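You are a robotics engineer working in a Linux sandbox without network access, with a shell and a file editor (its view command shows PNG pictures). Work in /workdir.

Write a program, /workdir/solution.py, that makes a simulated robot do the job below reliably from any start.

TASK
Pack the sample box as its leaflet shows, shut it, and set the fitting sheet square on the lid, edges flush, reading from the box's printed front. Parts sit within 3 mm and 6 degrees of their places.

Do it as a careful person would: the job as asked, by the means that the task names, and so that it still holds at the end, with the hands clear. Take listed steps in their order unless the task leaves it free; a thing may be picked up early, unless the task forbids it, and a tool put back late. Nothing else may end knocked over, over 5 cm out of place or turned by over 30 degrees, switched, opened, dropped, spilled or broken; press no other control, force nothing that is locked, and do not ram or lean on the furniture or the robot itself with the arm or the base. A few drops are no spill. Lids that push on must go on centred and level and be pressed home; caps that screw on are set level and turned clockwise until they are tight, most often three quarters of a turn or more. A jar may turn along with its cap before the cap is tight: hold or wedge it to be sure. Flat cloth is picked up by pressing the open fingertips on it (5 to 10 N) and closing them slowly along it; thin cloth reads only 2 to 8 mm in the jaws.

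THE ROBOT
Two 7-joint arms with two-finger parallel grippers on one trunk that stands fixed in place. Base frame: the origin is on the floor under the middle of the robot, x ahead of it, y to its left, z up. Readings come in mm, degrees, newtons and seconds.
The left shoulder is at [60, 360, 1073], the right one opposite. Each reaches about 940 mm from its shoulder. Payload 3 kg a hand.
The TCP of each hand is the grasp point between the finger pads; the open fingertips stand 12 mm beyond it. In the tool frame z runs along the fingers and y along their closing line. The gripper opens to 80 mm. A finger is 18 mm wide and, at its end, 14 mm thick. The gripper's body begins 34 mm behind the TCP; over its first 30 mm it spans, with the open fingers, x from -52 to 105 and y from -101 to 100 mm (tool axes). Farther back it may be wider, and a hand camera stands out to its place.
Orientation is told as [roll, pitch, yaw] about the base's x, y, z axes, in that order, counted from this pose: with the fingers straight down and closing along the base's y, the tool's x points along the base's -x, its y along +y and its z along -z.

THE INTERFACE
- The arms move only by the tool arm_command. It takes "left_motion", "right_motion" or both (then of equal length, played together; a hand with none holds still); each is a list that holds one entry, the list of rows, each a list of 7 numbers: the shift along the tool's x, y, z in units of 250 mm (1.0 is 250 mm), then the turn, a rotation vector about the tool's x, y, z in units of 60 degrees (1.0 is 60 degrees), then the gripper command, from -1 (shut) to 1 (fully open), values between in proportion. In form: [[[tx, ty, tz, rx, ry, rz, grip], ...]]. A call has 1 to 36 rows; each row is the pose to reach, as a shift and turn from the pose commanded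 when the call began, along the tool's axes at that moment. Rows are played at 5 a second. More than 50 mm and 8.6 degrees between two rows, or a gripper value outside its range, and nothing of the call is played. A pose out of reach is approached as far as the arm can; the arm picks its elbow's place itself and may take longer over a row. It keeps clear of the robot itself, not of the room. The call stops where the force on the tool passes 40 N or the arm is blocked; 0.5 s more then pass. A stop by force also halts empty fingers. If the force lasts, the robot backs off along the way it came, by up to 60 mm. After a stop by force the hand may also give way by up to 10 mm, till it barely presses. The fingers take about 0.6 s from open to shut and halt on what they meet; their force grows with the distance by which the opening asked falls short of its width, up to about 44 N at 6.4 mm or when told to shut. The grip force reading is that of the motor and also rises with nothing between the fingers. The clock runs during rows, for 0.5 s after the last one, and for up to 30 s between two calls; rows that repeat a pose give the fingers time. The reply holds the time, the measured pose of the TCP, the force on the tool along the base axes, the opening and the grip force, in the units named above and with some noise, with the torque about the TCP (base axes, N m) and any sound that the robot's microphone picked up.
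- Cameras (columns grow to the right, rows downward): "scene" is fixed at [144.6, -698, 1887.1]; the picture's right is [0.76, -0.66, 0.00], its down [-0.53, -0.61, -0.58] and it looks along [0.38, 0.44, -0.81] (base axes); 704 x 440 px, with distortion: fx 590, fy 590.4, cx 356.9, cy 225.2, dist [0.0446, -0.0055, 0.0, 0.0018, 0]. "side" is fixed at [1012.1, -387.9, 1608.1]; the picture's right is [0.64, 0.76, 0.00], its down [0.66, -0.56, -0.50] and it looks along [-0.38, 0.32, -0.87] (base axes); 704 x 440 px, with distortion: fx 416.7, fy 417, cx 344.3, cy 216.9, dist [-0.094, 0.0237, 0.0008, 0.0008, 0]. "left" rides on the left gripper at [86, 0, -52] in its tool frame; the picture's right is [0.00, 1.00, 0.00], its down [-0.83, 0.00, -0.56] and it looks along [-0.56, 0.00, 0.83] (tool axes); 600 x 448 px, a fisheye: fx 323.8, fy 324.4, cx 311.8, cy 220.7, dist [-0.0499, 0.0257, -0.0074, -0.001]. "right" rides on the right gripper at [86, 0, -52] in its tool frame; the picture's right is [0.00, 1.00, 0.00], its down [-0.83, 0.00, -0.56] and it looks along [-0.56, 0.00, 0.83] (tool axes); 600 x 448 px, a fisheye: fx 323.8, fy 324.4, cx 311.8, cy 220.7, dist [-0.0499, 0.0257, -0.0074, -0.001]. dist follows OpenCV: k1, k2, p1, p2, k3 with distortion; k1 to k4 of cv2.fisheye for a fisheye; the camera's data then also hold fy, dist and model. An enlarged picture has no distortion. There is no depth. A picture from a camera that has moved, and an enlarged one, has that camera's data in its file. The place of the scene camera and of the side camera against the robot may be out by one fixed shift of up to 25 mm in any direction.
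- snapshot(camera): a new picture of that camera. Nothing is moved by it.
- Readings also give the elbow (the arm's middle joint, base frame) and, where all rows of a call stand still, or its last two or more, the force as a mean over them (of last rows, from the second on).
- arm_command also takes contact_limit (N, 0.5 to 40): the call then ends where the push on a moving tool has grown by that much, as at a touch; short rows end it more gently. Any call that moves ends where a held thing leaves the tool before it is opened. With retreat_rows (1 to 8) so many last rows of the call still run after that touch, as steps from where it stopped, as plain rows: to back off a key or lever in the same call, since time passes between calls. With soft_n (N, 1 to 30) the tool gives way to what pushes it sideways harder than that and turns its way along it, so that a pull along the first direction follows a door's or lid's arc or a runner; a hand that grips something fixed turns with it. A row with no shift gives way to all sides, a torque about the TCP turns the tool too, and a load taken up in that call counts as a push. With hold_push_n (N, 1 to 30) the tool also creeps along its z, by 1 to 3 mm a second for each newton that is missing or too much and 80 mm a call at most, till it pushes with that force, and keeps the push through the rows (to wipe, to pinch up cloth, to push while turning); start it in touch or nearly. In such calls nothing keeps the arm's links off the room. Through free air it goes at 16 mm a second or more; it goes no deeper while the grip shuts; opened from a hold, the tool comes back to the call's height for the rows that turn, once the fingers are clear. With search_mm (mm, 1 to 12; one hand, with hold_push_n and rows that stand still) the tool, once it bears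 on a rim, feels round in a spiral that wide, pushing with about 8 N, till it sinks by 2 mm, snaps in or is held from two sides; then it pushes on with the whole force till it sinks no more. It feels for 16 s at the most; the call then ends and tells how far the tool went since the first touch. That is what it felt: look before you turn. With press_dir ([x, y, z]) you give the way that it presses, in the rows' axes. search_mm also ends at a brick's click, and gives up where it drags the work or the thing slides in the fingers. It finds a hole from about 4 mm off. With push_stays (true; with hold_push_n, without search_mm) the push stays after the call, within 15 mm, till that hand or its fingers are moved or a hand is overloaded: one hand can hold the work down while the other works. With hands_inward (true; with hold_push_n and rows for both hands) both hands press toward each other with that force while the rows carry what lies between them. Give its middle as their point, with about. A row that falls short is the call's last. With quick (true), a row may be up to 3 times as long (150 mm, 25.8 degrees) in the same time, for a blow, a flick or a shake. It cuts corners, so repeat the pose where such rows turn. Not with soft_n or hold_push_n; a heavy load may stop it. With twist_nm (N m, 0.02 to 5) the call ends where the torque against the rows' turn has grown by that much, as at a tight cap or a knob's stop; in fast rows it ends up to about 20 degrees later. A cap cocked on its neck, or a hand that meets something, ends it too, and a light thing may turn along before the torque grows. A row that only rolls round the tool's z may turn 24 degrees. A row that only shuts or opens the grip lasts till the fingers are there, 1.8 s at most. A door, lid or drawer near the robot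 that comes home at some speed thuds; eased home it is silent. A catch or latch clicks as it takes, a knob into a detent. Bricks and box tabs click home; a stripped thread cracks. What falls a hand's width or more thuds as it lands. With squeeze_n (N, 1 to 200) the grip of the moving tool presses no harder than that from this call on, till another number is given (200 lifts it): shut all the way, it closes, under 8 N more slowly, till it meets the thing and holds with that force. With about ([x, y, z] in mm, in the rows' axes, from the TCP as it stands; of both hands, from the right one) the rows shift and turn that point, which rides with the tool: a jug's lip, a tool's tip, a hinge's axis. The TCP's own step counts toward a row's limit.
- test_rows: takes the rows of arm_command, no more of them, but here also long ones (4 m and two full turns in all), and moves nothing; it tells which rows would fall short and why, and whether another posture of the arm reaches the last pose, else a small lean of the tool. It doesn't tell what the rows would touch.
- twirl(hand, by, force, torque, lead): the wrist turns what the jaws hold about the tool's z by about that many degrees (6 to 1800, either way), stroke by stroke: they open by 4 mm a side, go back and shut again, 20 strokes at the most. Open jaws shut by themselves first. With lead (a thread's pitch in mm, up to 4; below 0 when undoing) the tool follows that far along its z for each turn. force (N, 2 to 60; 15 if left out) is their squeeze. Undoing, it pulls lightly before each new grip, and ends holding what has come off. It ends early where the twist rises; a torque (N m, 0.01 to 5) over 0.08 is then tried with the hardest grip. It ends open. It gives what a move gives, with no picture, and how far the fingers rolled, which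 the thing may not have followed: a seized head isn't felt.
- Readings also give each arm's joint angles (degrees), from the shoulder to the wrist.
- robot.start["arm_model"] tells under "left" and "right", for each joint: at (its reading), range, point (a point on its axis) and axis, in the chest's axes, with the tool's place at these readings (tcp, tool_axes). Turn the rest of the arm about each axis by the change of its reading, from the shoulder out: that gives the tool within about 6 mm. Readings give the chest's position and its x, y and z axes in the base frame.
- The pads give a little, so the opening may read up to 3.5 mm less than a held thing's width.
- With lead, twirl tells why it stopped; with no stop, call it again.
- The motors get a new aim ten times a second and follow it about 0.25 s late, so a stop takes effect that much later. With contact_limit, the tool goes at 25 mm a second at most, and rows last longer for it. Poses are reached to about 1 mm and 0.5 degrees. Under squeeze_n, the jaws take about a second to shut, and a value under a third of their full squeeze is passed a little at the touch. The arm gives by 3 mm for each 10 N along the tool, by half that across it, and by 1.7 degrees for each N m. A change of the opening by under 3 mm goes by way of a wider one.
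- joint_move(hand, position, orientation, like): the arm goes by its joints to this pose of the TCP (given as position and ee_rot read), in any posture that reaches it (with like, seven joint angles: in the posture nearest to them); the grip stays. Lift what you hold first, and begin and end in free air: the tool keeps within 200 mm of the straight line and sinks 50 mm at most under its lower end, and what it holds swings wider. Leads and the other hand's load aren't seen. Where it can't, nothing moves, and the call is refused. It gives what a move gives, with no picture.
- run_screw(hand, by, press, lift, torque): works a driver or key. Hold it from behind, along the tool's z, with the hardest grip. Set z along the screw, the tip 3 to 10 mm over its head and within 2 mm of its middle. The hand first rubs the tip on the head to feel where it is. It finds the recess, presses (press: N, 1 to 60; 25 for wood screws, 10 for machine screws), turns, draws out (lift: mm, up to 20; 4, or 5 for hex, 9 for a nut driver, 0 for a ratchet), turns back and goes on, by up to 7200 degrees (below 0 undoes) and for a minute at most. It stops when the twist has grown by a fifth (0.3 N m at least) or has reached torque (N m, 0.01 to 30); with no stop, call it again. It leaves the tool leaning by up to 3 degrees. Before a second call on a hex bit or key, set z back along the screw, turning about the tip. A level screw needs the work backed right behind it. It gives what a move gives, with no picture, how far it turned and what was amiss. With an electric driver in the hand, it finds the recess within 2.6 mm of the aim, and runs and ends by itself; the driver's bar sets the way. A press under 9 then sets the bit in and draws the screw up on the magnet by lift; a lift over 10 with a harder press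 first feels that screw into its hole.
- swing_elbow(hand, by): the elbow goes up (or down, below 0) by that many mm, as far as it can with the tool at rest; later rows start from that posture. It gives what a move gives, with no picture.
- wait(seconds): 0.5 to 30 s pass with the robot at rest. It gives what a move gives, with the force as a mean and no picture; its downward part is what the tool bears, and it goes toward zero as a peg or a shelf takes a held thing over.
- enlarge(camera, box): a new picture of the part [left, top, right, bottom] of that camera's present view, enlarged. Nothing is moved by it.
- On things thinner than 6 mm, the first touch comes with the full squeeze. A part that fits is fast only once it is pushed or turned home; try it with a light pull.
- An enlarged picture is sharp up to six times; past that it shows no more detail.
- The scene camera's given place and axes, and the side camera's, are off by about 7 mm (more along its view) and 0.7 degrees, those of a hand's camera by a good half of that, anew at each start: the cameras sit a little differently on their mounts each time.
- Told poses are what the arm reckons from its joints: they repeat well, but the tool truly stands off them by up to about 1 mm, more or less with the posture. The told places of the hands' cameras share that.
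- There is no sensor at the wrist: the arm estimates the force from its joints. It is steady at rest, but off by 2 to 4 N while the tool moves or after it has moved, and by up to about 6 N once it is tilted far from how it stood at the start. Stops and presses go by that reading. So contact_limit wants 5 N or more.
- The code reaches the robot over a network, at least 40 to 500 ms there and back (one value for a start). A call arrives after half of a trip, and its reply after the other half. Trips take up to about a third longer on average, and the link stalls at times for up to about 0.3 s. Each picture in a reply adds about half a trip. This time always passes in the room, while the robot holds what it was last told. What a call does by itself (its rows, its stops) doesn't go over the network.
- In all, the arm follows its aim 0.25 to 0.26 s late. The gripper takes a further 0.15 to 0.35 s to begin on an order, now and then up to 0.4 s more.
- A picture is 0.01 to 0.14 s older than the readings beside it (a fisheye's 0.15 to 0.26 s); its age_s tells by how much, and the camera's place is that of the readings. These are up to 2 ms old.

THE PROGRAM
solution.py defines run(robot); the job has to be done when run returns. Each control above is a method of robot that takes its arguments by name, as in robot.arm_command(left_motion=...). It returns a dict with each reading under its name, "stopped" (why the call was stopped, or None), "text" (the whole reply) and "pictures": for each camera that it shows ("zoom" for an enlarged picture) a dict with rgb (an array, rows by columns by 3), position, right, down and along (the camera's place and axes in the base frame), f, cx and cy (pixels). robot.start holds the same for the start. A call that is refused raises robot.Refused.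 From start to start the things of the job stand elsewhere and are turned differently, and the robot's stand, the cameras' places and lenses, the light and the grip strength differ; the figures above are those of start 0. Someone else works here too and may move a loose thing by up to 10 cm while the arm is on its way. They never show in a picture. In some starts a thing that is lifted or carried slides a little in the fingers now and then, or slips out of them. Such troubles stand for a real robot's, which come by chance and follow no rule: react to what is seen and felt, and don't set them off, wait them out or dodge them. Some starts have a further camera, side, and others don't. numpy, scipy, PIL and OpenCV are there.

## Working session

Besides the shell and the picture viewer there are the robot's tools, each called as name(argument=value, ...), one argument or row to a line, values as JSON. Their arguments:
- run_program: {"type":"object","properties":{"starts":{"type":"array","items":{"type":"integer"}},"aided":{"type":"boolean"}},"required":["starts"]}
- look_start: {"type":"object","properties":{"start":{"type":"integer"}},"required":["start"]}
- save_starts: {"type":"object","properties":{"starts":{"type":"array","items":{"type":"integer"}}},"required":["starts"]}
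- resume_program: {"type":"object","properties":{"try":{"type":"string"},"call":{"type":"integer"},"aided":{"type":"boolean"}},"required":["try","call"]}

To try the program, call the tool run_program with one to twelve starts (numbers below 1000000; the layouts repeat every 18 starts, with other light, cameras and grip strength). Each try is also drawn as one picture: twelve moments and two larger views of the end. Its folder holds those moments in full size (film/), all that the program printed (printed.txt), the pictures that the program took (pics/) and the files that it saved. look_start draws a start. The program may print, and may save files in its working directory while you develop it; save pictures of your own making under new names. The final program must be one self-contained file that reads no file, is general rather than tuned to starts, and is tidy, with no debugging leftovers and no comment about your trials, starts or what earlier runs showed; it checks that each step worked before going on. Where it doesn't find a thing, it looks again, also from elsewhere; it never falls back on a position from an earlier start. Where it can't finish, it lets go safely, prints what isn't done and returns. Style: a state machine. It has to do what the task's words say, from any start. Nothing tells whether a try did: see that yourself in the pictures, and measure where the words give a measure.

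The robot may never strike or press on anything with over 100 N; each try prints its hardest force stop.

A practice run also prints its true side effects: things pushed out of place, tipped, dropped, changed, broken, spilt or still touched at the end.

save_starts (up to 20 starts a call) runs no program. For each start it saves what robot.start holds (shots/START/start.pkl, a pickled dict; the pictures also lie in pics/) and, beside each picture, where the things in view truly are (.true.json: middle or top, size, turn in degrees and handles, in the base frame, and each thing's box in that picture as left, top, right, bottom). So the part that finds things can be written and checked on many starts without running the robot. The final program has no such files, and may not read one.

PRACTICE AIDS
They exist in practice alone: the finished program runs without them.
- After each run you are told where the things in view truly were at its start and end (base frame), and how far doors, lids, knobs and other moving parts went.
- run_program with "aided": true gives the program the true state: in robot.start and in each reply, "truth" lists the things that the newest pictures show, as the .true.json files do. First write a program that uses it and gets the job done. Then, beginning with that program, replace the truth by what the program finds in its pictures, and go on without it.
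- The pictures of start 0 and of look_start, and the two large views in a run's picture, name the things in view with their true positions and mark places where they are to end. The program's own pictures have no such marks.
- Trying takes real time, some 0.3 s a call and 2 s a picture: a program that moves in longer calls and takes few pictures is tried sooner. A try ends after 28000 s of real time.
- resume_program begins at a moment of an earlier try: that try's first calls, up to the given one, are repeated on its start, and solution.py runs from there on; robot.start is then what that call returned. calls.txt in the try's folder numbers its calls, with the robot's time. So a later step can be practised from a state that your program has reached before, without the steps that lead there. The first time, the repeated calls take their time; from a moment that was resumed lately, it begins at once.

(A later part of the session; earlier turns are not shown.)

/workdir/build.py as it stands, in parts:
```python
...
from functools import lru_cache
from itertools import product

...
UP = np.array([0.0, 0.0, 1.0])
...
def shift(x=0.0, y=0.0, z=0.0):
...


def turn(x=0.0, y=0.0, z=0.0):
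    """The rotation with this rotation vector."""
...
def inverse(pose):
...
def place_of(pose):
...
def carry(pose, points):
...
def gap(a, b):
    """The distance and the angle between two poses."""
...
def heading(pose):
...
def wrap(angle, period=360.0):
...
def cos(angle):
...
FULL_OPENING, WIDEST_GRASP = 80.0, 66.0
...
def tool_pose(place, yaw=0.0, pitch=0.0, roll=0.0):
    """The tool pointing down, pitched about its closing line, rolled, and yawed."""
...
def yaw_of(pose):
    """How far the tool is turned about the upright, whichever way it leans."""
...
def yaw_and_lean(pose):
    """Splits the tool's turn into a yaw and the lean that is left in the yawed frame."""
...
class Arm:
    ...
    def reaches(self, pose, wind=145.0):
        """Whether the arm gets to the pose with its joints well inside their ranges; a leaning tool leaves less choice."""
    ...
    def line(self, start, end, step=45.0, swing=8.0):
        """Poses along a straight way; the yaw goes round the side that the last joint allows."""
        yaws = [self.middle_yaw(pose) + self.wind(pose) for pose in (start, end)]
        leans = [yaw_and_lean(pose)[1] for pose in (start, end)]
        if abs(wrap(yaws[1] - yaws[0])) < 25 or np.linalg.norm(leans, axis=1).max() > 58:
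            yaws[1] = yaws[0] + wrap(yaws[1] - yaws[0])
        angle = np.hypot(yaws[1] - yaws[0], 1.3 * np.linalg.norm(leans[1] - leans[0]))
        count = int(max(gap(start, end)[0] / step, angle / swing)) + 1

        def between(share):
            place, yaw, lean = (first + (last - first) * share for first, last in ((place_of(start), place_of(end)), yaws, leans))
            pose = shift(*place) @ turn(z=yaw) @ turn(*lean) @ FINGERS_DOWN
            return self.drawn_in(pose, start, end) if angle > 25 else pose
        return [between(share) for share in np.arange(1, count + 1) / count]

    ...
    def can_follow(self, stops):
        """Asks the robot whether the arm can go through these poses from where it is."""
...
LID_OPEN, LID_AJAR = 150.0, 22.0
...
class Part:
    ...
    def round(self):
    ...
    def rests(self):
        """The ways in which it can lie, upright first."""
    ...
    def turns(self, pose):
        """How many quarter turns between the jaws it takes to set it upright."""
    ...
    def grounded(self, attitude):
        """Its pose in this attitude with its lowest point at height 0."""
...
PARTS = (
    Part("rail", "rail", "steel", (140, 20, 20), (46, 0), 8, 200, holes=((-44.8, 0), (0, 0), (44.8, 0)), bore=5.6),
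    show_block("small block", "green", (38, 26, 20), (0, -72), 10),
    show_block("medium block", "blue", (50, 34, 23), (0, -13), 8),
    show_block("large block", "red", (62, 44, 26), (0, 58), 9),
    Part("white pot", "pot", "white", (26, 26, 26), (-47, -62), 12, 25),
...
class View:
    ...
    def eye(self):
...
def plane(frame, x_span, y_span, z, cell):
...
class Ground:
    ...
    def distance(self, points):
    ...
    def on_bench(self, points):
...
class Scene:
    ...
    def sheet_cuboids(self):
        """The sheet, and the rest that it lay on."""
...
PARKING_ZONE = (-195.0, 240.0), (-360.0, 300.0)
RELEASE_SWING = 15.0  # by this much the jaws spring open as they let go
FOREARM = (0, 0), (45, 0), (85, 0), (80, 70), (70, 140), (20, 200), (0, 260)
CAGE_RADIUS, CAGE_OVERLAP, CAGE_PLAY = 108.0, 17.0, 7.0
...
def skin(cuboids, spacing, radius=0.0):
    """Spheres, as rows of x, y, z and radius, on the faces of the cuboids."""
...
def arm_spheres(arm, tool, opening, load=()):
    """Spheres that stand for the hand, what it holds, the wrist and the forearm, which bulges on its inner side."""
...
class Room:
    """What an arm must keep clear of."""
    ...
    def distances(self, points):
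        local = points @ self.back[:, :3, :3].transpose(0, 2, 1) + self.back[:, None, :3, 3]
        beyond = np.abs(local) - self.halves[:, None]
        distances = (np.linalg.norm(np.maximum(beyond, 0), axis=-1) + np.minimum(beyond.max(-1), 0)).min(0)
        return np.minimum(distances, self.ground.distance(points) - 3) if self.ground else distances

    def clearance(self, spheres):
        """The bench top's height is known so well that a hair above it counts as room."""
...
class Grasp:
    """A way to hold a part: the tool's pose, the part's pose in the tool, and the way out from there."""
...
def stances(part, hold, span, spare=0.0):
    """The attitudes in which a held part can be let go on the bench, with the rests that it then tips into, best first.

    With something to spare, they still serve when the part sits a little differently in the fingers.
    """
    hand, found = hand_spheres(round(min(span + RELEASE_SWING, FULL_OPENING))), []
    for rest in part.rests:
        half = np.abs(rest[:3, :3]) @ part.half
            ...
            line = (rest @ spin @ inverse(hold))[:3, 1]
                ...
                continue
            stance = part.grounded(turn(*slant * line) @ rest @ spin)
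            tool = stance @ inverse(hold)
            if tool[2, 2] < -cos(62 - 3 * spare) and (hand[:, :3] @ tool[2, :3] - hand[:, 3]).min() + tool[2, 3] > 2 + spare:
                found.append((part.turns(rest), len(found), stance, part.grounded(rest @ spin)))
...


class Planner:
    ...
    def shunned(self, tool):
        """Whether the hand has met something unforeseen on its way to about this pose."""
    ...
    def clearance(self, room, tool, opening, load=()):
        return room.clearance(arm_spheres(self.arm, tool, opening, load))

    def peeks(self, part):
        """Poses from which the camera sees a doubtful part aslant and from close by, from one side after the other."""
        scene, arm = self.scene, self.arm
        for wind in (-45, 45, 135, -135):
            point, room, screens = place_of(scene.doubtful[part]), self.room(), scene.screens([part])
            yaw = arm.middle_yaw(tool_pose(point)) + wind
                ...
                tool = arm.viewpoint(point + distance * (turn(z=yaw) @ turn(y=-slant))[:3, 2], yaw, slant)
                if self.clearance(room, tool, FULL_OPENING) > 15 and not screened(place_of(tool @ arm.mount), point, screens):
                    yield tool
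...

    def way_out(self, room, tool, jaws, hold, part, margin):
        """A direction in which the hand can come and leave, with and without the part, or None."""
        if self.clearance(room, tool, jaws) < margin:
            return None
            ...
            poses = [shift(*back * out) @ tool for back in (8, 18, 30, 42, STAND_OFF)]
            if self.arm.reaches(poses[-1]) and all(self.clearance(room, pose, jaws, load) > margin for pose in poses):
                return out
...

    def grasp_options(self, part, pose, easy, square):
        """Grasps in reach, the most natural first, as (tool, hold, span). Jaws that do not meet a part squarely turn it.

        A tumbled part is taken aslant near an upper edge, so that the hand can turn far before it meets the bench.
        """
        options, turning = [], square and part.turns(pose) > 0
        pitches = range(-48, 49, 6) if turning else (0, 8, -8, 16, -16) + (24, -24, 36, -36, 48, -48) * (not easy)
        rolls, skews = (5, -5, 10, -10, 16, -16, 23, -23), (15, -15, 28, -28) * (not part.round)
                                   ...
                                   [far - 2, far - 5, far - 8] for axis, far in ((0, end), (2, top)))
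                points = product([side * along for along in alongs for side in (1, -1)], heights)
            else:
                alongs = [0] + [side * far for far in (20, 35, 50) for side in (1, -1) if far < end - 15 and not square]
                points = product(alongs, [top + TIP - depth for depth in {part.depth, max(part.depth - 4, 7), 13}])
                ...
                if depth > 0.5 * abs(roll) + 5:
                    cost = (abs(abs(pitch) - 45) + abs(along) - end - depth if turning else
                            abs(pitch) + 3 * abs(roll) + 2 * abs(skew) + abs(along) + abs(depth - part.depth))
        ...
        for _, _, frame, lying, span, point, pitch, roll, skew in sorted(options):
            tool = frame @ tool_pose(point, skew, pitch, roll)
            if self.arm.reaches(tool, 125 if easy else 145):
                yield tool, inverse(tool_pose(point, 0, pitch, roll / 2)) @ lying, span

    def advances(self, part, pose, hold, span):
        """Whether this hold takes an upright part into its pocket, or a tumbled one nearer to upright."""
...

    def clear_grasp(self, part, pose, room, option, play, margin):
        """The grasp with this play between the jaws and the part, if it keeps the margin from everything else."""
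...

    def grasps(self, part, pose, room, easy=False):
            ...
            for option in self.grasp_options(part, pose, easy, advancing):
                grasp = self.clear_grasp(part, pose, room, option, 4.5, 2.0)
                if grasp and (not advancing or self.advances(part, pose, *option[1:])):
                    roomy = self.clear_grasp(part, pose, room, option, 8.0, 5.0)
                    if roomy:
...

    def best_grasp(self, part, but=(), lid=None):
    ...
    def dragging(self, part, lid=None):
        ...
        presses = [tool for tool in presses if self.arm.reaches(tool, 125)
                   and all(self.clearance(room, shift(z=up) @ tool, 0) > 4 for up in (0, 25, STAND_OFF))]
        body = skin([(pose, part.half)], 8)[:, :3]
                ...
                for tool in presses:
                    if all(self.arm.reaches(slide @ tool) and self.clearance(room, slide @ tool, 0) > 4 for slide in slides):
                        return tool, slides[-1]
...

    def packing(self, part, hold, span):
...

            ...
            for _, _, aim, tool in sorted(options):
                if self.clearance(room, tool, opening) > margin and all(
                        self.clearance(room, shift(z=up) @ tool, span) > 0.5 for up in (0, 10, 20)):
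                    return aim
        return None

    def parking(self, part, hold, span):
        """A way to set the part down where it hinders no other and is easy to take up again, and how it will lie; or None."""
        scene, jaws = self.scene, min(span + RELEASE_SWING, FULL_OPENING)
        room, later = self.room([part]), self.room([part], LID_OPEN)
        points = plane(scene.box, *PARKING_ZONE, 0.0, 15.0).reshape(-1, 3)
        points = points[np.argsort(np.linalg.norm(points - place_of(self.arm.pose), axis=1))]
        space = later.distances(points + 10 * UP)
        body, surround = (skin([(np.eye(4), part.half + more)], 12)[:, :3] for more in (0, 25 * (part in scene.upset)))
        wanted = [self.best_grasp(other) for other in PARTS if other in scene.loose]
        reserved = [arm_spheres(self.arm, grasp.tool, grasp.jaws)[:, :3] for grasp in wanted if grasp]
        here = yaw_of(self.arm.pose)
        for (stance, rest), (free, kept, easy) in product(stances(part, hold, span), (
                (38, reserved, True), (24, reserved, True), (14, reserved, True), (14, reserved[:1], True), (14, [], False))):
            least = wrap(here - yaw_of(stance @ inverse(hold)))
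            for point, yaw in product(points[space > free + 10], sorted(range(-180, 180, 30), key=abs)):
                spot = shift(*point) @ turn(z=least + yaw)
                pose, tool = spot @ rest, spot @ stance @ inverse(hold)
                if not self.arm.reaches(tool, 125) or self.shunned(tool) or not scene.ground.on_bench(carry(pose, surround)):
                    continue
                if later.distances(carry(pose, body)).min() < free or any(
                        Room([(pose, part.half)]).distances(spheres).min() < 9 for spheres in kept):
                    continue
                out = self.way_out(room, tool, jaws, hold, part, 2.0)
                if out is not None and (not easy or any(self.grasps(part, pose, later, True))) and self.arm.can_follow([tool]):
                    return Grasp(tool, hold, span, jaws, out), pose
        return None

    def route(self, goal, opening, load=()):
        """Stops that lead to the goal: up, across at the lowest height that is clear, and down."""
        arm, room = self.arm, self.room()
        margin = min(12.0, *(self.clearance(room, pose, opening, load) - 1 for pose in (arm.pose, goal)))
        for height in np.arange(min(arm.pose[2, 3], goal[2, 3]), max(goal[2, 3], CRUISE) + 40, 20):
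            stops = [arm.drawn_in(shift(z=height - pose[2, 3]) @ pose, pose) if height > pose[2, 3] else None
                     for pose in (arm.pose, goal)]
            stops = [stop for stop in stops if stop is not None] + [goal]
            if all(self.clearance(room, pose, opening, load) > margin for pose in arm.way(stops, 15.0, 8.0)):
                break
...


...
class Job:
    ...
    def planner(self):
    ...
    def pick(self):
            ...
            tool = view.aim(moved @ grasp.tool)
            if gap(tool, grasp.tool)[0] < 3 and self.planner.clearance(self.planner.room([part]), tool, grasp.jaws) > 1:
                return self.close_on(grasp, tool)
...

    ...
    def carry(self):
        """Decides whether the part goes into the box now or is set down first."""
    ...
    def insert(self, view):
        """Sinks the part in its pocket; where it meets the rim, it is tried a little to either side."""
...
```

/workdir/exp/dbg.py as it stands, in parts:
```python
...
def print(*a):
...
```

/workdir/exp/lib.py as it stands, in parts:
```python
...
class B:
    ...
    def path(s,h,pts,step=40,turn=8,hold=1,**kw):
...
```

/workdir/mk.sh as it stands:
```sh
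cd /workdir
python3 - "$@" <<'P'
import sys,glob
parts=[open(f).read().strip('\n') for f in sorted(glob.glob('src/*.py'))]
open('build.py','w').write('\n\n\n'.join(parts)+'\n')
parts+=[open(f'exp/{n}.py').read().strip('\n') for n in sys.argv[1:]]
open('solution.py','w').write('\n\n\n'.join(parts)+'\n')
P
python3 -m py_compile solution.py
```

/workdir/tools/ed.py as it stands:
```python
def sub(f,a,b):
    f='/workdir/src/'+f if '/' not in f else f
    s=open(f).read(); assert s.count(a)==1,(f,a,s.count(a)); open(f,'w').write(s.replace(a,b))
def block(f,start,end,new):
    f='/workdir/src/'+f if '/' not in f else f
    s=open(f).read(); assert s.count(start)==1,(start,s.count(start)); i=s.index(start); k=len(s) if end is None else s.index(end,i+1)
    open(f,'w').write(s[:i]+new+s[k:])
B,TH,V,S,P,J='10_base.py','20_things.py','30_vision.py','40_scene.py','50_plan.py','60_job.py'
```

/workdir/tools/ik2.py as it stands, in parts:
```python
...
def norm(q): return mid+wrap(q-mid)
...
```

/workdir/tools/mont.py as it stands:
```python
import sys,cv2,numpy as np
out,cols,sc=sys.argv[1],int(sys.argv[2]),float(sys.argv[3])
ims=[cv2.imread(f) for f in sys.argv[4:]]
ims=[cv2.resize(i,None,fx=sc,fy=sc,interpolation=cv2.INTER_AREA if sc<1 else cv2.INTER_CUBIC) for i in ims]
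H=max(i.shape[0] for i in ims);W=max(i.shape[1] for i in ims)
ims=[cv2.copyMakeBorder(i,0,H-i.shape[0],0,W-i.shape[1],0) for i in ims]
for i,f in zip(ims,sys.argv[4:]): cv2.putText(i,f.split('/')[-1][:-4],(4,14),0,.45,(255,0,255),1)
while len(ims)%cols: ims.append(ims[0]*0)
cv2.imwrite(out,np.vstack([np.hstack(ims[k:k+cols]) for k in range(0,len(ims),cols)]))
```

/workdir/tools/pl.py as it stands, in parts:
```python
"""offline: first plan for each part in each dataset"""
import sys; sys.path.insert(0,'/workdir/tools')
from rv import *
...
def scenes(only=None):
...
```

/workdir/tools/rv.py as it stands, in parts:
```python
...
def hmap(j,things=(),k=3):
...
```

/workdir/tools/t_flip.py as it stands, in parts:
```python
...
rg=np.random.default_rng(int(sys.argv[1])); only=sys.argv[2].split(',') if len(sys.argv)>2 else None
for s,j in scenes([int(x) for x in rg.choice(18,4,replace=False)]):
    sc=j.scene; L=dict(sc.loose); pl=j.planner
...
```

```bash
cd /workdir; cp -r src /tmp/src_c9a; cat > /tmp/e.py <<'E'
import sys; sys.path.insert(0,'/workdir/tools')
from ed import *
sub(B,"from itertools import product","from itertools import islice, product")
# leaner clearance
sub(P,'''        local = points @ self.back[:, :3, :3].transpose(0, 2, 1) + self.back[:, None, :3, 3]
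        beyond = np.abs(local) - self.halves[:, None]
        distances = (np.linalg.norm(np.maximum(beyond, 0), axis=-1) + np.minimum(beyond.max(-1), 0)).min(0)
''','''        local = self.back[:, :3, :3] @ points.T + self.back[:, :3, 3:]
        beyond = np.abs(local) - self.halves[..., None]
        distances = (np.sqrt(np.square(np.maximum(beyond, 0)).sum(1)) + np.minimum(beyond.max(1), 0)).min(0)
''')
sub(P,'''        """Grasps in reach, the most natural first, as (tool, hold, span).''','''        """Grasps, the most natural first, as (tool, hold, span).''')
sub(P,'''            tool = frame @ tool_pose(point, skew, pitch, roll)
            if self.arm.reaches(tool, 125 if easy else 145):
                yield tool, inverse(tool_pose(point, 0, pitch, roll / 2)) @ lying, span
''','''            yield frame @ tool_pose(point, skew, pitch, roll), inverse(tool_pose(point, 0, pitch, roll / 2)) @ lying, span
''')
sub(P,'''                grasp = self.clear_grasp(part, pose, room, option, 4.5, 2.0)
''','''                grasp = self.arm.reaches(option[0], 125 if easy else 145) and self.clear_grasp(part, pose, room, option, 4.5, 2.0)
''')
block(P,"    def parking(","    def route(",'''    def parking(self, part, hold, span):
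        """A way to set the part down where it hinders no other and is easy to take up again, and how it will lie; or None."""
        scene, jaws = self.scene, min(span + RELEASE_SWING, FULL_OPENING)
        room, later = self.room([part]), self.room([part], LID_OPEN)
        points = plane(scene.box, *PARKING_ZONE, 0.0, 15.0).reshape(-1, 3)
        points = points[np.argsort(np.linalg.norm(points - place_of(self.arm.pose), axis=1))]
        space = later.distances(points + 10 * UP)
        body, surround = (skin([(np.eye(4), part.half + more)], 12)[:, :3] for more in (0, 25 * (part in scene.upset)))
        wanted = [self.best_grasp(other) for other in PARTS if other in scene.loose]
        reserved = [arm_spheres(self.arm, grasp.tool, grasp.jaws)[:, :3] for grasp in wanted if grasp]
        tiers = (38, reserved, True), (24, reserved, True), (14, reserved, True), (14, reserved[:1], True), (14, [], False)
        for stance, rest in stances(part, hold, span):
            least = wrap(yaw_of(self.arm.pose) - yaw_of(stance @ inverse(hold)))
            sequels = self.sequels(part, rest)
            for free, kept, easy in tiers:
                yaws = sorted(range(-180, 180, 30), key=lambda yaw: abs(yaw - 90 * (not easy)))
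                for point, yaw in product(points[space > free + 10], yaws):
                    spot = shift(*point) @ turn(z=least + yaw)
                    pose, tool = spot @ rest, spot @ stance @ inverse(hold)
                    if not self.arm.reaches(tool, 125) or self.shunned(tool) or not scene.ground.on_bench(carry(pose, surround)):
                        continue
                    if later.distances(carry(pose, body)).min() < free or any(
                            Room([(pose, part.half)]).distances(spheres).min() < 9 for spheres in kept):
                        continue
                    out = self.way_out(room, tool, jaws, hold, part, 2.0)
                    if out is None or easy and not any(self.arm.reaches(spot @ next_tool, 125) and self.clear_grasp(
                            part, pose, later, (spot @ next_tool, *others), *ROOMY) for next_tool, *others in sequels):
                        continue
                    if self.arm.can_follow([tool]):
                        return Grasp(tool, hold, span, jaws, out), pose
        return None

''')
sub(P,'''    def clear_grasp(''','''    def sequels(self, part, pose):
        """Some of the grasps that would advance the job with the part in this pose."""
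        options = (option for option in self.grasp_options(part, pose, True, True) if self.advances(part, pose, *option[1:]))
        return list(islice(options, 240))[::1 + 6 * bool(part.turns(pose))][:36]

    def clear_grasp(''')
sub(P,"self.clear_grasp(part, pose, room, option, 4.5, 2.0)","self.clear_grasp(part, pose, room, option, *TIGHT)")
sub(P,"self.clear_grasp(part, pose, room, option, 8.0, 5.0)","self.clear_grasp(part, pose, room, option, *ROOMY)")
sub(P,"FOREARM = ","ROOMY, TIGHT = (8.0, 5.0), (4.5, 2.0)  # the play in the jaws and the margin round the hand\nFOREARM = ")
E
python3 /tmp/e.py; sh mk.sh dbg; cat tools/pl.py | head -30; cat > /tmp/pf.py <<'E'
import sys; sys.path.insert(0,'/workdir/tools')
from pl import *
import cProfile,pstats
for s,j in scenes([8]):
    pl=j.planner; room=pl.room(); t=tool_pose((600,-250,800))
    sp=arm_spheres(j.right,t,40); print(len(sp),len(room.halves))
    for f in (lambda:arm_spheres(j.right,t,40),lambda:arm_spheres(j.right,t,40,[(np.eye(4),PARTS[0].half)]),lambda:room.clearance(sp),lambda:room.ground.distance(sp[:,:3]),lambda:j.right.reaches(t),lambda:stances(PARTS[0],inverse(tool_pose((48,0,0),0,30))@turn(x=180),20,1.0),lambda:tool_pose((0,0,0),1,2,3)):
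        t0=time.time()
        for _ in range(100): f()
        print(round((time.time()-t0)*10,3),'ms')
    for p in PARTS:
        for r in p.rests[:3]:
            t0=time.time(); r=p.grounded(r); o=list(pl.grasp_options(p,r,True,True)); a=[x for x in o if pl.advances(p,r,*x[1:])]
            print(p.name,p.turns(r),len(o),len(a),round(time.time()-t0,1),Counter(int(round(yaw_and_lean(x[0])[1][1])) for x in a))
E
python3 /tmp/pf.py
```

```text
"""offline: first plan for each part in each dataset"""
import sys; sys.path.insert(0,'/workdir/tools')
from rv import *
import t8,functools
def scenes(only=None):
    done=set()
    for d in sorted(glob.glob('/workdir/runs/0[2-9][0-9]_start*'),reverse=True)+SETS:
        s=int(d.split('start')[1])%18
        if s in done or (only and s not in only): continue
        f=f'/tmp/scene_{os.path.basename(d)}.pkl'
        if '/009_' not in d and len(names(d))<11: continue
        done.add(s); j=job(d)
        if not os.path.exists(f):
            if '/009_' in d: k=t8.setup(d)[0]
            else:
                k,_=survey(d); T0={t['name']:t for n in names(d)[:10] for t in meta(d,n)['truth'] or []}
                for p in PARTS:
                    if p not in k.scene.loose and TN[p] in T0: k.scene.loose[p]=truepose(T0[TN[p]],p)
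            pickle.dump(k.scene.__dict__,open(f,'wb'))
        j.scene.__dict__.update(pickle.load(open(f,'rb')))
        for a in (j.right,j.left): a.can_follow=lambda *a:True
        yield s,j
def desc(j,p,g):
    if not g: return '-'
    y,l=yaw_and_lean(g.tool); adv=j.planner.advances(p,j.scene.loose[p],g.hold,g.span)
    sk=wrap(yaw_of(g.tool)-heading(j.scene.loose[p]),90)*(not p.round)
    return (f's{sk:.0f}' if abs(sk)>9 else 'D' if adv and abs(l[0])<1 and abs(g.hold[0,3])<8 else 'i')+(f'({l[0]:.0f},{l[1]:.0f})' if np.abs(l).max()>1 else '')+('t' if g.jaws-g.span<15.9 else '')
if __name__=='__main__':
  for s,j in sorted(scenes(list(map(int,sys.argv[1:])))):
    t=time.time(); out=[]; sc=j.scene
1260 20
0.092 ms
0.184 ms
1.962 ms
0.052 ms
0.027 ms
1.666 ms
0.03 ms
rail 0 30 20 0.2 Counter({0: 4, 8: 4, -8: 4, 16: 4, -16: 4})
rail 2 204 48 0.3 Counter({-48: 12, -42: 12, 42: 6, 48: 6, 36: 6, -36: 6})
rail 1 408 84 0.8 Counter({-48: 6, -42: 6, -36: 6, 42: 6, 48: 6, -30: 6, 36: 6, -24: 6, 30: 6, -18: 6, 24: 6, -12: 6, -6: 6, 18: 5, 12: 1})
small block 0 60 30 0.7 Counter({0: 6, 8: 6, -8: 6, 16: 6, -16: 6})
small block 2 1224 244 3.0 Counter({48: 36, -48: 36, -42: 36, -36: 36, -30: 36, -24: 36, -18: 16, 42: 10, -12: 2})
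small block 1 1224 182 2.8 Counter({-48: 18, 48: 18, -42: 17, -36: 17, 42: 17, -30: 17, 36: 16, -24: 16, -18: 16, -12: 16, -6: 10, 30: 4})
medium block 0 60 42 0.6 Counter({0: 10, 8: 8, -8: 8, 16: 8, -16: 8})
medium block 2 1224 268 3.0 Counter({48: 36, -48: 36, -42: 36, -36: 36, -30: 36, -24: 36, 42: 34, -18: 18})
medium block 1 1224 207 2.7 Counter({-48: 18, -42: 18, -36: 18, 42: 18, 48: 18, -30: 18, 36: 18, -24: 18, -18: 18, -12: 18, -6: 16, 30: 10, 24: 1})
large block 0 60 30 0.9 Counter({0: 6, 8: 6, -8: 6, 16: 6, -16: 6})
large block 2 1224 282 2.7 Counter({42: 36, 48: 36, -48: 36, -42: 36, -36: 36, -30: 36, -24: 36, -18: 18, 36: 12})
large block 1 1224 223 2.6 Counter({-48: 18, -42: 18, -36: 18, 42: 18, 48: 18, -30: 18, 36: 18, -24: 18, -18: 18, -12: 18, -6: 18, 30: 16, 24: 9})
white pot 0 360 360 0.1 Counter({0: 72, 8: 72, -8: 72, 16: 72, -16: 72})
white pot 2 2448 768 0.7 Counter({48: 96, -48: 96, 42: 72, -42: 72, 36: 72, -36: 72, -30: 72, -24: 72, -18: 72, -12: 72})
white pot 1 204 31 1.3 Counter({-48: 3, -42: 3, -36: 3, 42: 3, 48: 3, -30: 3, 36: 3, -24: 3, -18: 3, -12: 3, -6: 1})
orange pack 0 60 30 0.6 Counter({0: 6, 8: 6, -8: 6, 16: 6, -16: 6})
orange pack 2 1224 290 3.1 Counter({42: 36, 48: 36, -48: 36, -42: 36, -36: 36, -30: 36, -24: 36, -18: 18, -12: 16, 36: 4})
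orange pack 1 1224 208 2.9 Counter({-48: 18, -42: 18, -36: 18, 42: 18, 48: 18, -30: 18, 36: 18, -24: 18, -18: 18, -12: 18, -6: 16, 30: 10, 24: 2})
yellow pot 0 360 312 0.4 Counter({0: 72, 8: 72, -8: 72, 16: 48, -16: 48})
yellow pot 2 2448 1032 0.7 Counter({48: 120, -48: 120, -42: 120, -36: 120, -30: 120, -24: 120, -18: 120, 42: 96, -12: 72, 36: 24})
yellow pot 1 204 40 1.3 Counter({-48: 4, -42: 4, -36: 4, 42: 4, 48: 4, -30: 3, 36: 3, -24: 3, -18: 3, -12: 3, -6: 3, 30: 2})
```

```bash
cd /workdir; cat > /tmp/e.py <<'E'
import sys; sys.path.insert(0,'/workdir/tools')
from ed import *
sub(B,"from itertools import islice, product","from itertools import product")
block(P,"    def sequels(","    def clear_grasp(",'''    def sequels(self, part, pose):
        """A few dozen of the grasps that would advance the job with the part in this pose."""
        options = [option for option in self.grasp_options(part, pose, True, True) if self.advances(part, pose, *option[1:])]
        return options[::len(options) // 80 * 2 + 1]

''')
sub(P,'''        return room.clearance(arm_spheres(self.arm, tool, opening, load))
''','''        return room.clearance(arm_spheres(self.arm, tool, opening, load))

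    def clear(self, room, tool, opening, margin, load=()):
        """Whether the arm keeps this margin; a sample of its spheres settles most cases."""
        spheres = arm_spheres(self.arm, tool, opening, load)
        return room.clearance(spheres[::11]) > margin and room.clearance(spheres) > margin
''')
sub(P,"if self.clearance(room, tool, FULL_OPENING) > 15 and","if self.clear(room, tool, FULL_OPENING, 15) and")
sub(P,"if self.clearance(room, tool, jaws) < margin:","if not self.clear(room, tool, jaws, margin):")
sub(P,"all(self.clearance(room, pose, jaws, load) > margin for pose in poses)","all(self.clear(room, pose, jaws, margin, load) for pose in poses)")
sub(P,"all(self.clearance(room, shift(z=up) @ tool, 0) > 4 for","all(self.clear(room, shift(z=up) @ tool, 0, 4) for")
sub(P,"and self.clearance(room, slide @ tool, 0) > 4 for","and self.clear(room, slide @ tool, 0, 4) for")
sub(P,'''                if self.clearance(room, tool, opening) > margin and all(
                        self.clearance(room, shift(z=up) @ tool, span) > 0.5 for up in (0, 10, 20)):
''','''                if self.clear(room, tool, opening, margin) and all(self.clear(room, shift(z=up) @ tool, span, 0.5) for up in (0, 10, 20)):
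''')
sub(P,"all(self.clearance(room, pose, opening, load) > margin for pose in arm.way","all(self.clear(room, pose, opening, margin, load) for pose in arm.way")
sub(J,"self.planner.clearance(self.planner.room([part]), tool, grasp.jaws) > 1","self.planner.clear(self.planner.room([part]), tool, grasp.jaws, 1)")
E
python3 /tmp/e.py; sh mk.sh dbg; (time python3 tools/t_flip.py 1 rail) > /tmp/f1.txt 2>&1 & (time python3 tools/t_flip.py 2 rail) > /tmp/f2.txt 2>&1; wait; cat /tmp/f1.txt /tmp/f2.txt; sh tools/lg.sh 32 | sed -n 1,40p | cut -c1-330
```

```text
8 rail 5 2>2[p-0 q0 s0] 2>1[p42 q-48 s0] 1>0[p-36 q48 s6] 3
12 rail 4 2>2[p0 q-0 s0] 2>1[p36 q-54 s0] 1>0[p-12 q60 s18] 7
7 rail 1 2>2[p8 q9 s0] 2>1[p36 q-52 s0] 1>0[p42 q-33 s15] 5
17 rail 3 1>1[p0 q-1 s0] 1>0[p24 q-42 s24] 3

real	0m34.518s
user	0m33.990s
sys	0m0.326s
12 rail 1 2>2[p-8 q-7 s0] 2>1[p36 q-55 s0] 1>0[p42 q-35 s15] 6
5 rail 4 2>2[p-0 q2 s0] 2>1[p36 q-53 s0] 1>0[p-30 q51 s9] 4
1 rail 3 1>1[p-30 q-31 s0] 1>1[p-36 q-36 s0] 1>1[p-36 q-36 s0] 1>1[p-36 q-38 s0] 1>1[p-36 q-37 s0] 1>1[p-36 q-35 s0] 1>1[p-36 q-35 s0] 32
4 rail 5 L 2>2[p-8 q-9 s0] 2>2[p0 q1 s0] 2>2[p-0 q1 s0] 2>2[p-0 q1 s0] 2>2[p-0 q-1 s0] 2>2[p-0 q-1 s0] 2>2[p-0 q1 s0] 25

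real	1m26.498s
user	1m25.149s
sys	0m0.429s
== /workdir/runs/032_start8

 | v022 sheet [-217.99 66.45 -25.03] [ 0 0 87.43] ~#22 pick rail r ~#27 close_on 100 [0 0 0]
#39 dropped  | doubt rail [ 761 -304 740] truth ([776, -327, 740], 33, 180) | settle rail [ 776 -327 740] z [ 0 -0 -1] turns 2 truth ([776, -327, 740], 33, 180) ~#53 pick rail r ~#56 close_on 33 [-0 -0 -0]
#64 set_aside rail r | parking [ 120 -285 10] [179.86 -7.16 -0 ] ((2), ([-0.01, 2.06, -0 ])) | doubt rail [ 777 -300 740] truth ([775, -300, 740], 3, 180) | settle rail [ 775 -300 740] z [ 0 -0 -1] turns 2 truth ([775, -300, 740], 3, 180) ~#84 pick rail r ~#87 close_on 3 [-0 -0 0]
#95 set_aside rail r | parking [ 120 -285 10] [179.91 -5.7 -0 ] ((3), ([-0.03, 0.64, 0 ])) | doubt rail [ 777 -300 740] truth ([777, -299, 740], 4, 180) | settle rail [ 776 -299 740] z [ 0 -0 -1] turns 2 truth ([777, -299, 740], 4, 180) ~#115 pick rail r ~#118 close_on 4 [-0 0 0]
#126 set_aside rail r | parking [ 120 -285 10] [179.91 -5.74 -0 ] ((3), ([ 0.08, 0.28, -0 ])) | doubt rail [ 777 -299 740] truth ([777, -299, 740], 4, 180) | settle rail [ 776 -300 740] z [ 0 -0 -1] turns 2 truth ([777, -299, 740], 4, 180) ~#146 pick rail r ~#149 close_on 4 [-0 -0 -0]
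#157 set_aside rail r | parking [ 120 -285 10] [179.9 -6.09 -0 ] ((3), ([ 0.07, 0.68, -0 ])) | doubt rail [ 777 -299 740] truth ([778, -299, 740], 3, 180) | settle rail [ 777 -299 740] z [ 0 -0 -1] turns 2 truth ([778, -299, 740], 3, 180) ~#177 pick rail r ~#180 close_on 4 [-0 -0 -0]
#188 set_aside rail r | parking [ 120 -285 10] [179.9 -6.04 -0 ] ((3), ([ 0.01, 2.27, -0 ])) | doubt rail [ 777 -299 740] truth ([775, -300, 740], 4, 180) | settle rail [ 774 -300 740] z [ 0 -0 -1] turns 2 truth ([775, -300, 740], 4, 180) ~#208 pick rail r ~#211 close_on 4 [-0 0 0]
#219 set_aside rail r | parking [ 120 -285 10] [179.9 -5.96 -0 ] ((3), ([ 0.03, 2.17, -0 ])) | doubt rail [ 777 -299 740] truth ([776, -299, 740], 4, 180) | settle rail [ 775 -299 740] z [ 0 -0 -1] turns 2 truth ([776, -299, 740], 4, 180) ~#239 pick rail r ~#242 close_on 4 [-0 0 0]
#250 set_aside rail r | parking [ 120 -285 10] [179.92 -5.37 -0 ] ((3), ([ 0.1 , 0.26, -0 ])) | doubt rail [ 777 -299 740] truth ([778, -299, 740], 4, 180) | settle rail [ 777 -299 740] z [ 0 -0 -1] turns 2 truth ([778, -299, 740], 4, 180) ~#270 pick rail r ~#273 close_on 4 [-0 0 0]
#281 set_aside rail r | parking [ 150 -240 10] [130.5 123.97 0 ] ((94), ([ 0.06, 2.18, -0 ])) | doubt rail [ 801 -251 740] truth ([801, -253, 742], 94, 178) | settle rail [ 800 -253 740] z [ 0 0 -1] turns 2 truth ([801, -253, 742], 94, 178) ~#301 pick rail r ~#304 close_on -85 [ 0 42 -0]
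#312 set_aside rail r | parking [ 150 -285 70] [ 48.71 80.12 -48.71] ((-55), ([ 0.34, -33.84, 0 ]))
#315 set_aside rail r | parking [ 150 -270 70] [ 48.8 80.08 -48.8 ] ((-55), ([ 0.12, -28.49, 0 ])) | doubt rail [ 805 -281 800] truth ([808, -284, 800], 125, 90) | settle rail [ 807 -284 800] z [ 0.57 -0.82 0 ] turns 1 truth ([808, -284, 800], 125, 90) ~#335 pick rail r ~#338 close_on 126 [ -0 -24 0]
#346 set_aside rail r | parking [ 150 -210 10] [ 0 0 88.12] ((-84), ([-0.18, 54.56, -0 ])) | doubt rail [ 797 -221 740] truth ([799, -221, 740], 96, 0) | settle rail [ 799 -221 740] z [0 0 1] turns 0 truth ([799, -221, 740], 96, 0) ~#366 pick rail r ~#369 close_on 96 [-0 0 -0] ~#377 pack rail r ~#389 pick small block r ~#393 clo
#405 dropped  | doubt small block [ 594 -238 740] truth ([604, -181, 743], -42, 90) | settle small block [ 604 -181 743] z [0.66 0.75 0 ] turns 1 truth ([604, -181, 743], -42, 90) ~#415 pick small block r ~#419 close_on 123 [-0 0 -0]
#427 set_aside small block r | parking [-135 -60 13] [71.18 66.24 66.24] ((93), ([ 0.12, 0.49, -0 ])) | doubt small block [ 497 -108 743] truth ([497, -108, 743], -87, 90) | settle small block [ 497 -109 743] z [1 0.05 0 ] turns 1 truth ([497, -108, 743], -87, 90) ~#443 pick small block r ~#446 close_on -177 [-0 -6 -0]
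#454 set_aside small block r | parking [-105 180 10] [ 0 0 55.69] ((152), ([-0.03, 54.3 , 0 ])) | doubt small block [496 134 740] truth ([492, 135, 740], -117, 0) | settle small block [492 136 740] z [0 0 1] turns 0 truth ([492, 135, 740], -117, 0) ~#464 pick small block r ~#467 close_on 63 [0 8 0] ~#475 pack small block r ~#487
#502 dropped  | doubt medium block [ 521 -313 742] truth ([527, -329, 741], 46, 0) | settle medium block [ 527 -328 742] z [0 0 1] turns 0 truth ([527, -329, 741], 46, 0) ~#506 pick medium block r ~#509 close_on 46 [-0 16 -0] ~#517 pack medium block r ~#529 pick large block r ~#532 close_on 114 [ 0 -0 -0]
#544 dropped  | doubt large block [ 723 -263 743] truth ([691, -226, 752], -155, 90) | settle large block [ 691 -225 752] z [-0.43 0.9 -0 ] turns 1 truth ([691, -226, 752], -155, 90) ~#558 pick large block r ~#562 close_on 116 [ 0 36 -0]
#570 set_aside large block r | parking [ 45 -210 13] [ 0 0 17.8] ((115), ([ -0.01, -26.12, 0 ])) | #574 STOP in row 9 (right hand): the force on the tool changed by as much as  | #574 short right [3.52 0.23] joints [-23.8, 56.9, 33.5, 92.1, -5.7, 48.6, -111.9] F [0.4, -0.4, -2.4] w 62 | doubt large block [ 694 -234 742] truth ([
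#618 dropped  | doubt white pot [ 616 -306 743] truth ([608, -267, 743], -157, 90) | settle white pot [ 609 -268 743] z [-0.39 0.92 0 ] turns 1 truth ([608, -267, 743], -157, 90) ~#632 pick orange pack r ~#635 close_on 6 [-0 -0 0] ~#647 dropped  | doubt orange pack [ 549 -267 742] truth ([549, -262, 742], 137, 0) | settle orange
#662 set_aside white pot r | parking [ -30 -255 13] [-58.66 75.45 58.66] ((83), ([ 2.51, 23.78, 0 ])) | doubt white pot [ 625 -288 742] truth ([636, -290, 743], 175, 90) | settle white pot [ 636 -291 742] z [0.09 1 0 ] turns 1 truth ([636, -290, 743], 175, 90) ~#682 pick white pot r ~#685 close_on 85 [-0 42 -0]
#693 set_aside white pot r | parking [ -15 -240 13] [ 0 0 77.56] ((84), ([ 0.05, -29.3 , -0 ])) | doubt white pot [ 638 -271 742] truth ([637, -279, 743], -150, 0) | settle white pot [ 636 -278 743] z [0 0 1] turns 0 truth ([637, -279, 743], -150, 0) ~#703 pick white pot r ~#706 close_on 60 [-0 -0 0] ~#714 pack white pot r ~#726
#765 dropped  | doubt yellow pot [ 520 -223 744] truth ([513, -205, 746], -123, 90) | settle yellow pot [ 514 -206 746] z [-0.84 0.54 0 ] turns 1 truth ([513, -205, 746], -123, 90) ~#779 pick yellow pot r ~#782 close_on -33 [ 0 -18 -0]
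#790 set_aside yellow pot r | parking [-135 -150 16] [ -8.06 -89.74 -8.06] ((-3), ([ 0.01, -17.79, 0 ])) | doubt yellow pot [ 508 -197 745] truth ([509, -197, 746], -93, 90) | settle yellow pot [ 509 -197 746] z [-1 0.03 0 ] turns 1 truth ([509, -197, 746], -93, 90) ~#800 pick yellow pot r ~#803 close_on -3 [ 0 -18 0]
#811 set_aside yellow pot r | parking [-135 -150 14] [ 0 0 -69.99] ((-62), ([-0 , 54.31, -0 ]))
#814 set_aside yellow pot r | parking [-135 -150 14] [ 0 0 -69.7] ((-62), ([-0.02, 56.64, -0 ])) | doubt yellow pot [ 508 -197 743] truth ([510, -199, 744], -162, 0) | settle yellow pot [ 508 -198 743] z [0 0 1] turns 0 truth ([510, -199, 744], -162, 0) ~#825 pick yellow pot r ~#828 close_on 58 [-0 0 0] ~#836 pack yellow pot r |
```

```bash
cd /workdir; cat > /tmp/dbgflip.py <<'E'
import sys; sys.path.insert(0,'/workdir/tools')
from pl import *
import build
seed,want=int(sys.argv[1]),int(sys.argv[2])
rg=np.random.default_rng(seed)
for s,j in scenes([want]):
    sc=j.scene; L=dict(sc.loose); pl=j.planner; p=PARTS[0]
    print('box',place_of(sc.box),heading(sc.box),{q.name:carry(inverse(sc.box),place_of(x)).round() for q,x in L.items()})
    im,H=hmap(j,[dict(centre=place_of(x),yaw=heading(x),size=np.array(q.size)) for q,x in L.items()]+[dict(centre=place_of(sc.box),yaw=heading(sc.box),size=np.array([152,214,1]))]+[dict(centre=place_of(a),yaw=heading(a),size=2*b) for a,b in sc.fixtures+sc.sheet_cuboids()]); cv2.imwrite(f'/tmp/h{s}.png',im)
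    del sc.loose[p]; sc.upset={p}; later=pl.room(); arm=j.right
    points = plane(sc.box, *PARKING_ZONE, 0.0, 15.0).reshape(-1, 3); space=later.distances(points+10*UP)
    body, surround = (skin([(np.eye(4), p.half + more)], 12)[:, :3] for more in (0, 25))
    for k in (1,3,5):
        rest=p.grounded(p.rests[k]); seq=pl.sequels(p,rest); c=Counter()
        for pt,yaw in product(points[space>24][::3],range(0,360,30)):
            spot=shift(*pt)@turn(z=yaw); pose=spot@rest; c['all']+=1
            if not sc.ground.on_bench(carry(pose,surround)): c['off']+=1; continue
            if later.distances(carry(pose,body)).min()<14: c['tight']+=1; continue
            r=[o for o in seq if arm.reaches(spot@o[0],125)]
            if not r: c['reach']+=1; continue
            if any(pl.clear_grasp(p,pose,later,(spot@o[0],*o[1:]),*ROOMY) for o in r): c['ok']+=1
            else: c['clear']+=1
        print(k,len(seq),c,flush=True)
E
python3 /tmp/dbgflip.py 2 1 > /tmp/f1.txt & python3 /tmp/dbgflip.py 2 4; wait; cat /tmp/f1.txt; rm -f /tmp/a.png; python3 tools/mont.py /tmp/a.png 2 1 /tmp/h1.png /tmp/h4.png
```

```text
box [584.88 -50.4  729.76] -2.434385391023506 {'rail': array([231., -80.,  10.]), 'small block': array([ 235., -244.,   10.]), 'medium block': array([ -86., -170.,   12.]), 'large block': array([ 130., -158.,   13.]), 'white pot': array([  82., -249.,   13.]), 'orange pack': array([ -13., -213.,   12.]), 'yellow pot': array([  80., -308.,   14.])}
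1 48 Counter({'all': 2916, 'off': 2584, 'tight': 204, 'clear': 86, 'reach': 42})
3 28 Counter({'all': 2916, 'off': 2016, 'ok': 501, 'tight': 284, 'reach': 70, 'clear': 45})
5 48 Counter({'all': 2916, 'off': 2584, 'tight': 204, 'clear': 86, 'reach': 42})
box [685.91  89.71 729.77] -9.89354069927065 {'rail': array([ 185., -226.,   10.]), 'small block': array([  27., -225.,   10.]), 'medium block': array([ -93., -329.,   12.]), 'large block': array([ 110., -155.,   13.]), 'white pot': array([ 207., -274.,   13.]), 'orange pack': array([ -30., -204.,   12.]), 'yellow pot': array([-123., -169.,   14.])}
1 48 Counter({'all': 2772, 'off': 2398, 'tight': 182, 'reach': 146, 'clear': 46})
3 28 Counter({'all': 2772, 'off': 1492, 'ok': 594, 'reach': 422, 'tight': 252, 'clear': 12})
5 48 Counter({'all': 2772, 'off': 2398, 'tight': 182, 'reach': 146, 'clear': 46})
```

View /tmp/a.png

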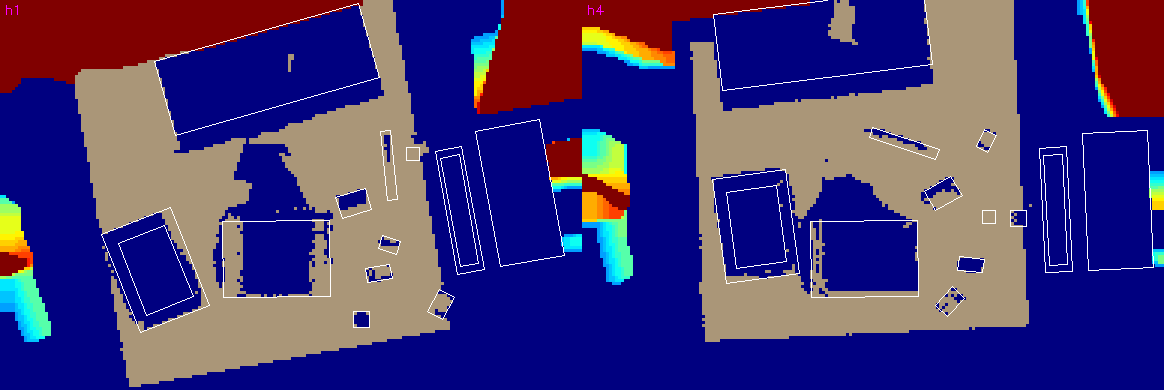

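```bash
cd /workdir; cat > /tmp/e.py <<'E'
import sys; sys.path.insert(0,'/workdir/tools')
from ed import *
sub(B,'''        """Poses along a straight way; the yaw goes round the side that the last joint allows."""''','''        """Poses along a straight way; the yaw goes round the side that the last joint allows.

        The left arm has postures of its own for its near-level poses, and takes the short way to them.
        """''')
sub(B,"or np.linalg.norm(leans, axis=1).max() > 58:","or self.name == \"left\" and np.linalg.norm(leans, axis=1).max() > 58:")
sub(P,"if tool[2, 2] < -cos(62 - 3 * spare) and (hand[:, :3] @ tool[2, :3] - hand[:, 3]).min() + tool[2, 3] > 2 + spare:",
"""lowest = (hand[:, :3] @ tool[2, :3] - hand[:, 3]).min() + tool[2, 3]
            if tool[2, 2] < -cos(60 + tool[2, 3] / 6 - 3 * spare) and lowest > 2 + spare:""")
sub(P,"pitches = range(-48, 49, 6) if turning else (0, 8, -8, 16, -16) + (24, -24, 36, -36, 48, -48) * (not easy)","pitches = (0, 8, -8, 16, -16) + (24, -24, 36, -36, 48, -48) * (not easy)")
sub(P,'''                points = product([side * along for along in alongs for side in (1, -1)], heights)
''','''                points = product([side * along for along in alongs for side in (1, -1)], heights)
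                pitches = [side * pitch for pitch in range(0, 79 if top > 50 else 49, 6) for side in (1, -1)][1:]
''')
sub(P,"cost = (abs(abs(pitch) - 45) + abs(along)","cost = (abs(abs(pitch) - 45 - (top - end) / 3) + abs(along)")
sub(P,"so that the hand can turn far before it meets the bench.","so that the hand can turn far before it meets the bench;\n        the hand leans the most where the part stands tallest.")
sub(P,'''        body, surround = (skin([(np.eye(4), part.half + more)], 12)[:, :3] for more in (0, 25 * (part in scene.upset)))
''','')
sub(P,'''            sequels = self.sequels(part, rest)
''','''            sequels, wobbly = self.sequels(part, rest), gap(stance, rest)[1] > 1 or part.turns(rest) == 1
            body, surround = (skin([(np.eye(4), part.half + more)], 12)[:, :3] for more in (0, 25 * wobbly))
''')
E
python3 /tmp/e.py; sh mk.sh dbg; sed -i 's/for s,j in scenes(\[int(x) for x in rg.choice(18,4,replace=False)\]):/for s,j in scenes([int(x) for x in (sys.argv[3].split(",") if len(sys.argv)>3 else rg.choice(18,4,replace=False))]):/' tools/t_flip.py
(time python3 tools/t_flip.py 1 rail 0,2,4,6,8,10,12,14,16) > /tmp/f1.txt 2>&1 & (time python3 tools/t_flip.py 2 rail 1,3,5,7,9,11,13,15,17) > /tmp/f2.txt 2>&1; wait; cat /tmp/f1.txt /tmp/f2.txt
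```

```text
8 rail 3 1>0[p-36 q48 s6] 1
12 rail 3 1>1[p-18 q-18 s0] 1>0[p-30 q50 s9] 7
6 rail 1 2>2[p0 q-0 s0] 2>1[p-24 q66 s0] 1>0[p48 q-27 s15] 4
2 rail 4 2>1[p-18 q72 s0] 1>0[p-30 q51 s9] 5
10 rail 5 2>2[p8 q7 s0] 2>1[p-24 q65 s0] 1>1[p-30 q-30 s0] 1>1[p-30 q-30 s0] 1>0[p-30 q49 s9] 17
16 rail 5 2>1[p-24 q66 s0] 1>0[p30 q-37 s24] 3
4 rail 1 2>1[p-8 q79 s3] 1>0[p-66 q19 s6] 3
14 rail 1 2>1[p18 q-72 s0] 1>0[p48 q-30 s12] 4
0 rail 1 2>2[p-0 q-1 s0] 2>1[p-18 q72 s0] 1>0[p66 q-20 s3] 4

real	0m49.460s
user	0m48.268s
sys	0m0.432s
7 rail 5 2>2[p0 q-0 s0] 2>1[p24 q-66 s0] 1>0[p36 q-37 s18] 6
17 rail 2 1>1[p36 q35 s0] 1>0[p-60 q25 s6] 6
15 rail 3 1>1[p-24 q-22 s0] 1>0[p66 q-21 s3] 4
9 rail 5 2>2[p-0 q0 s0] 2>1[p-24 q66 s0] 1>0[p-30 q52 s9] 11
5 rail 1 2>1[p24 q-66 s0] 1>0[p30 q-38 s21] 4
13 rail 4 2>1[p-24 q67 s0] 1>0[p-30 q51 s9] 6
11 rail 5 2>2[p-0 q1 s0] 2>1[p18 q-73 s0] 1>1[p-36 q-36 s0] 1>1[p-36 q-36 s0] 1>1[p-36 q-37 s0] 1>0[p-42 q42 s6] 21
1 rail 4 2>2[p-8 q-9 s0] 2>1[p-18 q73 s0] 1>1[p-24 q-25 s0] 1>1[p-24 q-26 s0] 1>1[p-24 q-25 s0] 1>1[p-24 q-23 s0] 1>1[p-24 q-23 s0] 33
3 rail 5 2>2[p-0 q-1 s0] 2>1[p-18 q73 s0] 1>0[p-24 q53 s12] 4

real	1m37.762s
user	1m36.238s
sys	0m0.483s
```

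```bash
cd /workdir; cat > /tmp/e.py <<'E'
import sys; sys.path.insert(0,'/workdir/tools')
from ed import *
sub(P,"pitches = [side * pitch for pitch in range(0, 79 if top > 50 else 49, 6) for side in (1, -1)][1:]","pitches = [*range(-78, -50, 6), *range(54, 79, 6)] if top > 50 else range(-48, 49, 6)")
sub(P,'''            stance = part.grounded(turn(*slant * line) @ rest @ spin)
''','''            stance, final = part.grounded(turn(*slant * line) @ rest @ spin), part.grounded(rest @ spin)
''')
sub(P,'''lowest > 2 + spare:
                found.append((part.turns(rest), len(found), stance, part.grounded(rest @ spin)))''','''lowest > 2 + spare and (stance - final)[2, 3] < 12 - 3 * spare:
                found.append((part.turns(rest), len(found), stance, final))''')
E
python3 /tmp/e.py; sh mk.sh dbg
(time python3 tools/t_flip.py 1 rail 0,2,4,6,8,10,12,14,16) > /tmp/f1.txt 2>&1 & (time python3 tools/t_flip.py 2 rail 1,3,5,7,9,11,13,15,17) > /tmp/f2.txt 2>&1; wait; cat /tmp/f1.txt /tmp/f2.txt
```

```text
8 rail 3 1>1[p0 q-0 s0] 1>0[p-54 q30 s6] 2
12 rail 3 1>1[p0 q-1 s0] 1>0[p66 q-21 s3] 1
6 rail 3 1>1[p-8 q-8 s0] 1>0[p66 q-21 s3] 2
2 rail 4 2>2[p-0 q-1 s0] 2>1[p-24 q66 s0] 1>0[p66 q-21 s3] 4
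10 rail 5 2>1[p18 q-72 s0] 1>0[p-66 q18 s6] 2
16 rail 5 2>2[p0 q1 s0] 2>1[p-24 q66 s0] 1>0[p66 q-20 s3] 3
4 rail 3 1>1[p-8 q-7 s0] 1>0[p66 q-21 s3] 3
14 rail 5 2>1[p-24 q65 s0] 1>0[p60 q-24 s6] 4
0 rail 1 2>2[p0 q-0 s0] 2>1[p24 q-66 s0] 1>0[p66 q-18 s3] 3

real	0m26.277s
user	0m25.638s
sys	0m0.388s
7 rail 5 2>2[p0 q-0 s0] 2>1[p24 q-66 s0] 1>0[p66 q-22 s3] 5
17 rail 2 1>1[p36 q35 s0] 1>0[p-60 q25 s6] 5
15 rail 3 1>1[p-24 q-22 s0] 1>0[p66 q-21 s3] 3
9 rail 5 2>2[p-0 q0 s0] 2>1[p-24 q66 s0] 1>1[p0 q1 s0] 1>0[p66 q-20 s3] 16
5 rail 1 2>1[p24 q-65 s0] 1>0[p66 q-20 s3] 3
13 rail 1 2>1[p-24 q67 s0] 1>0[p66 q-21 s3] 3
11 rail 5 2>2[p-0 q1 s0] 2>1[p18 q-73 s0] 1>1[p0 q0 s0] 1>0[p-66 q18 s6] 7
1 rail 4 L NOGRASP 1
3 rail 3 1>1[p0 q-0 s0] 1>0[p-54 q30 s6] 2

real	0m47.117s
user	0m46.324s
sys	0m0.436s
```

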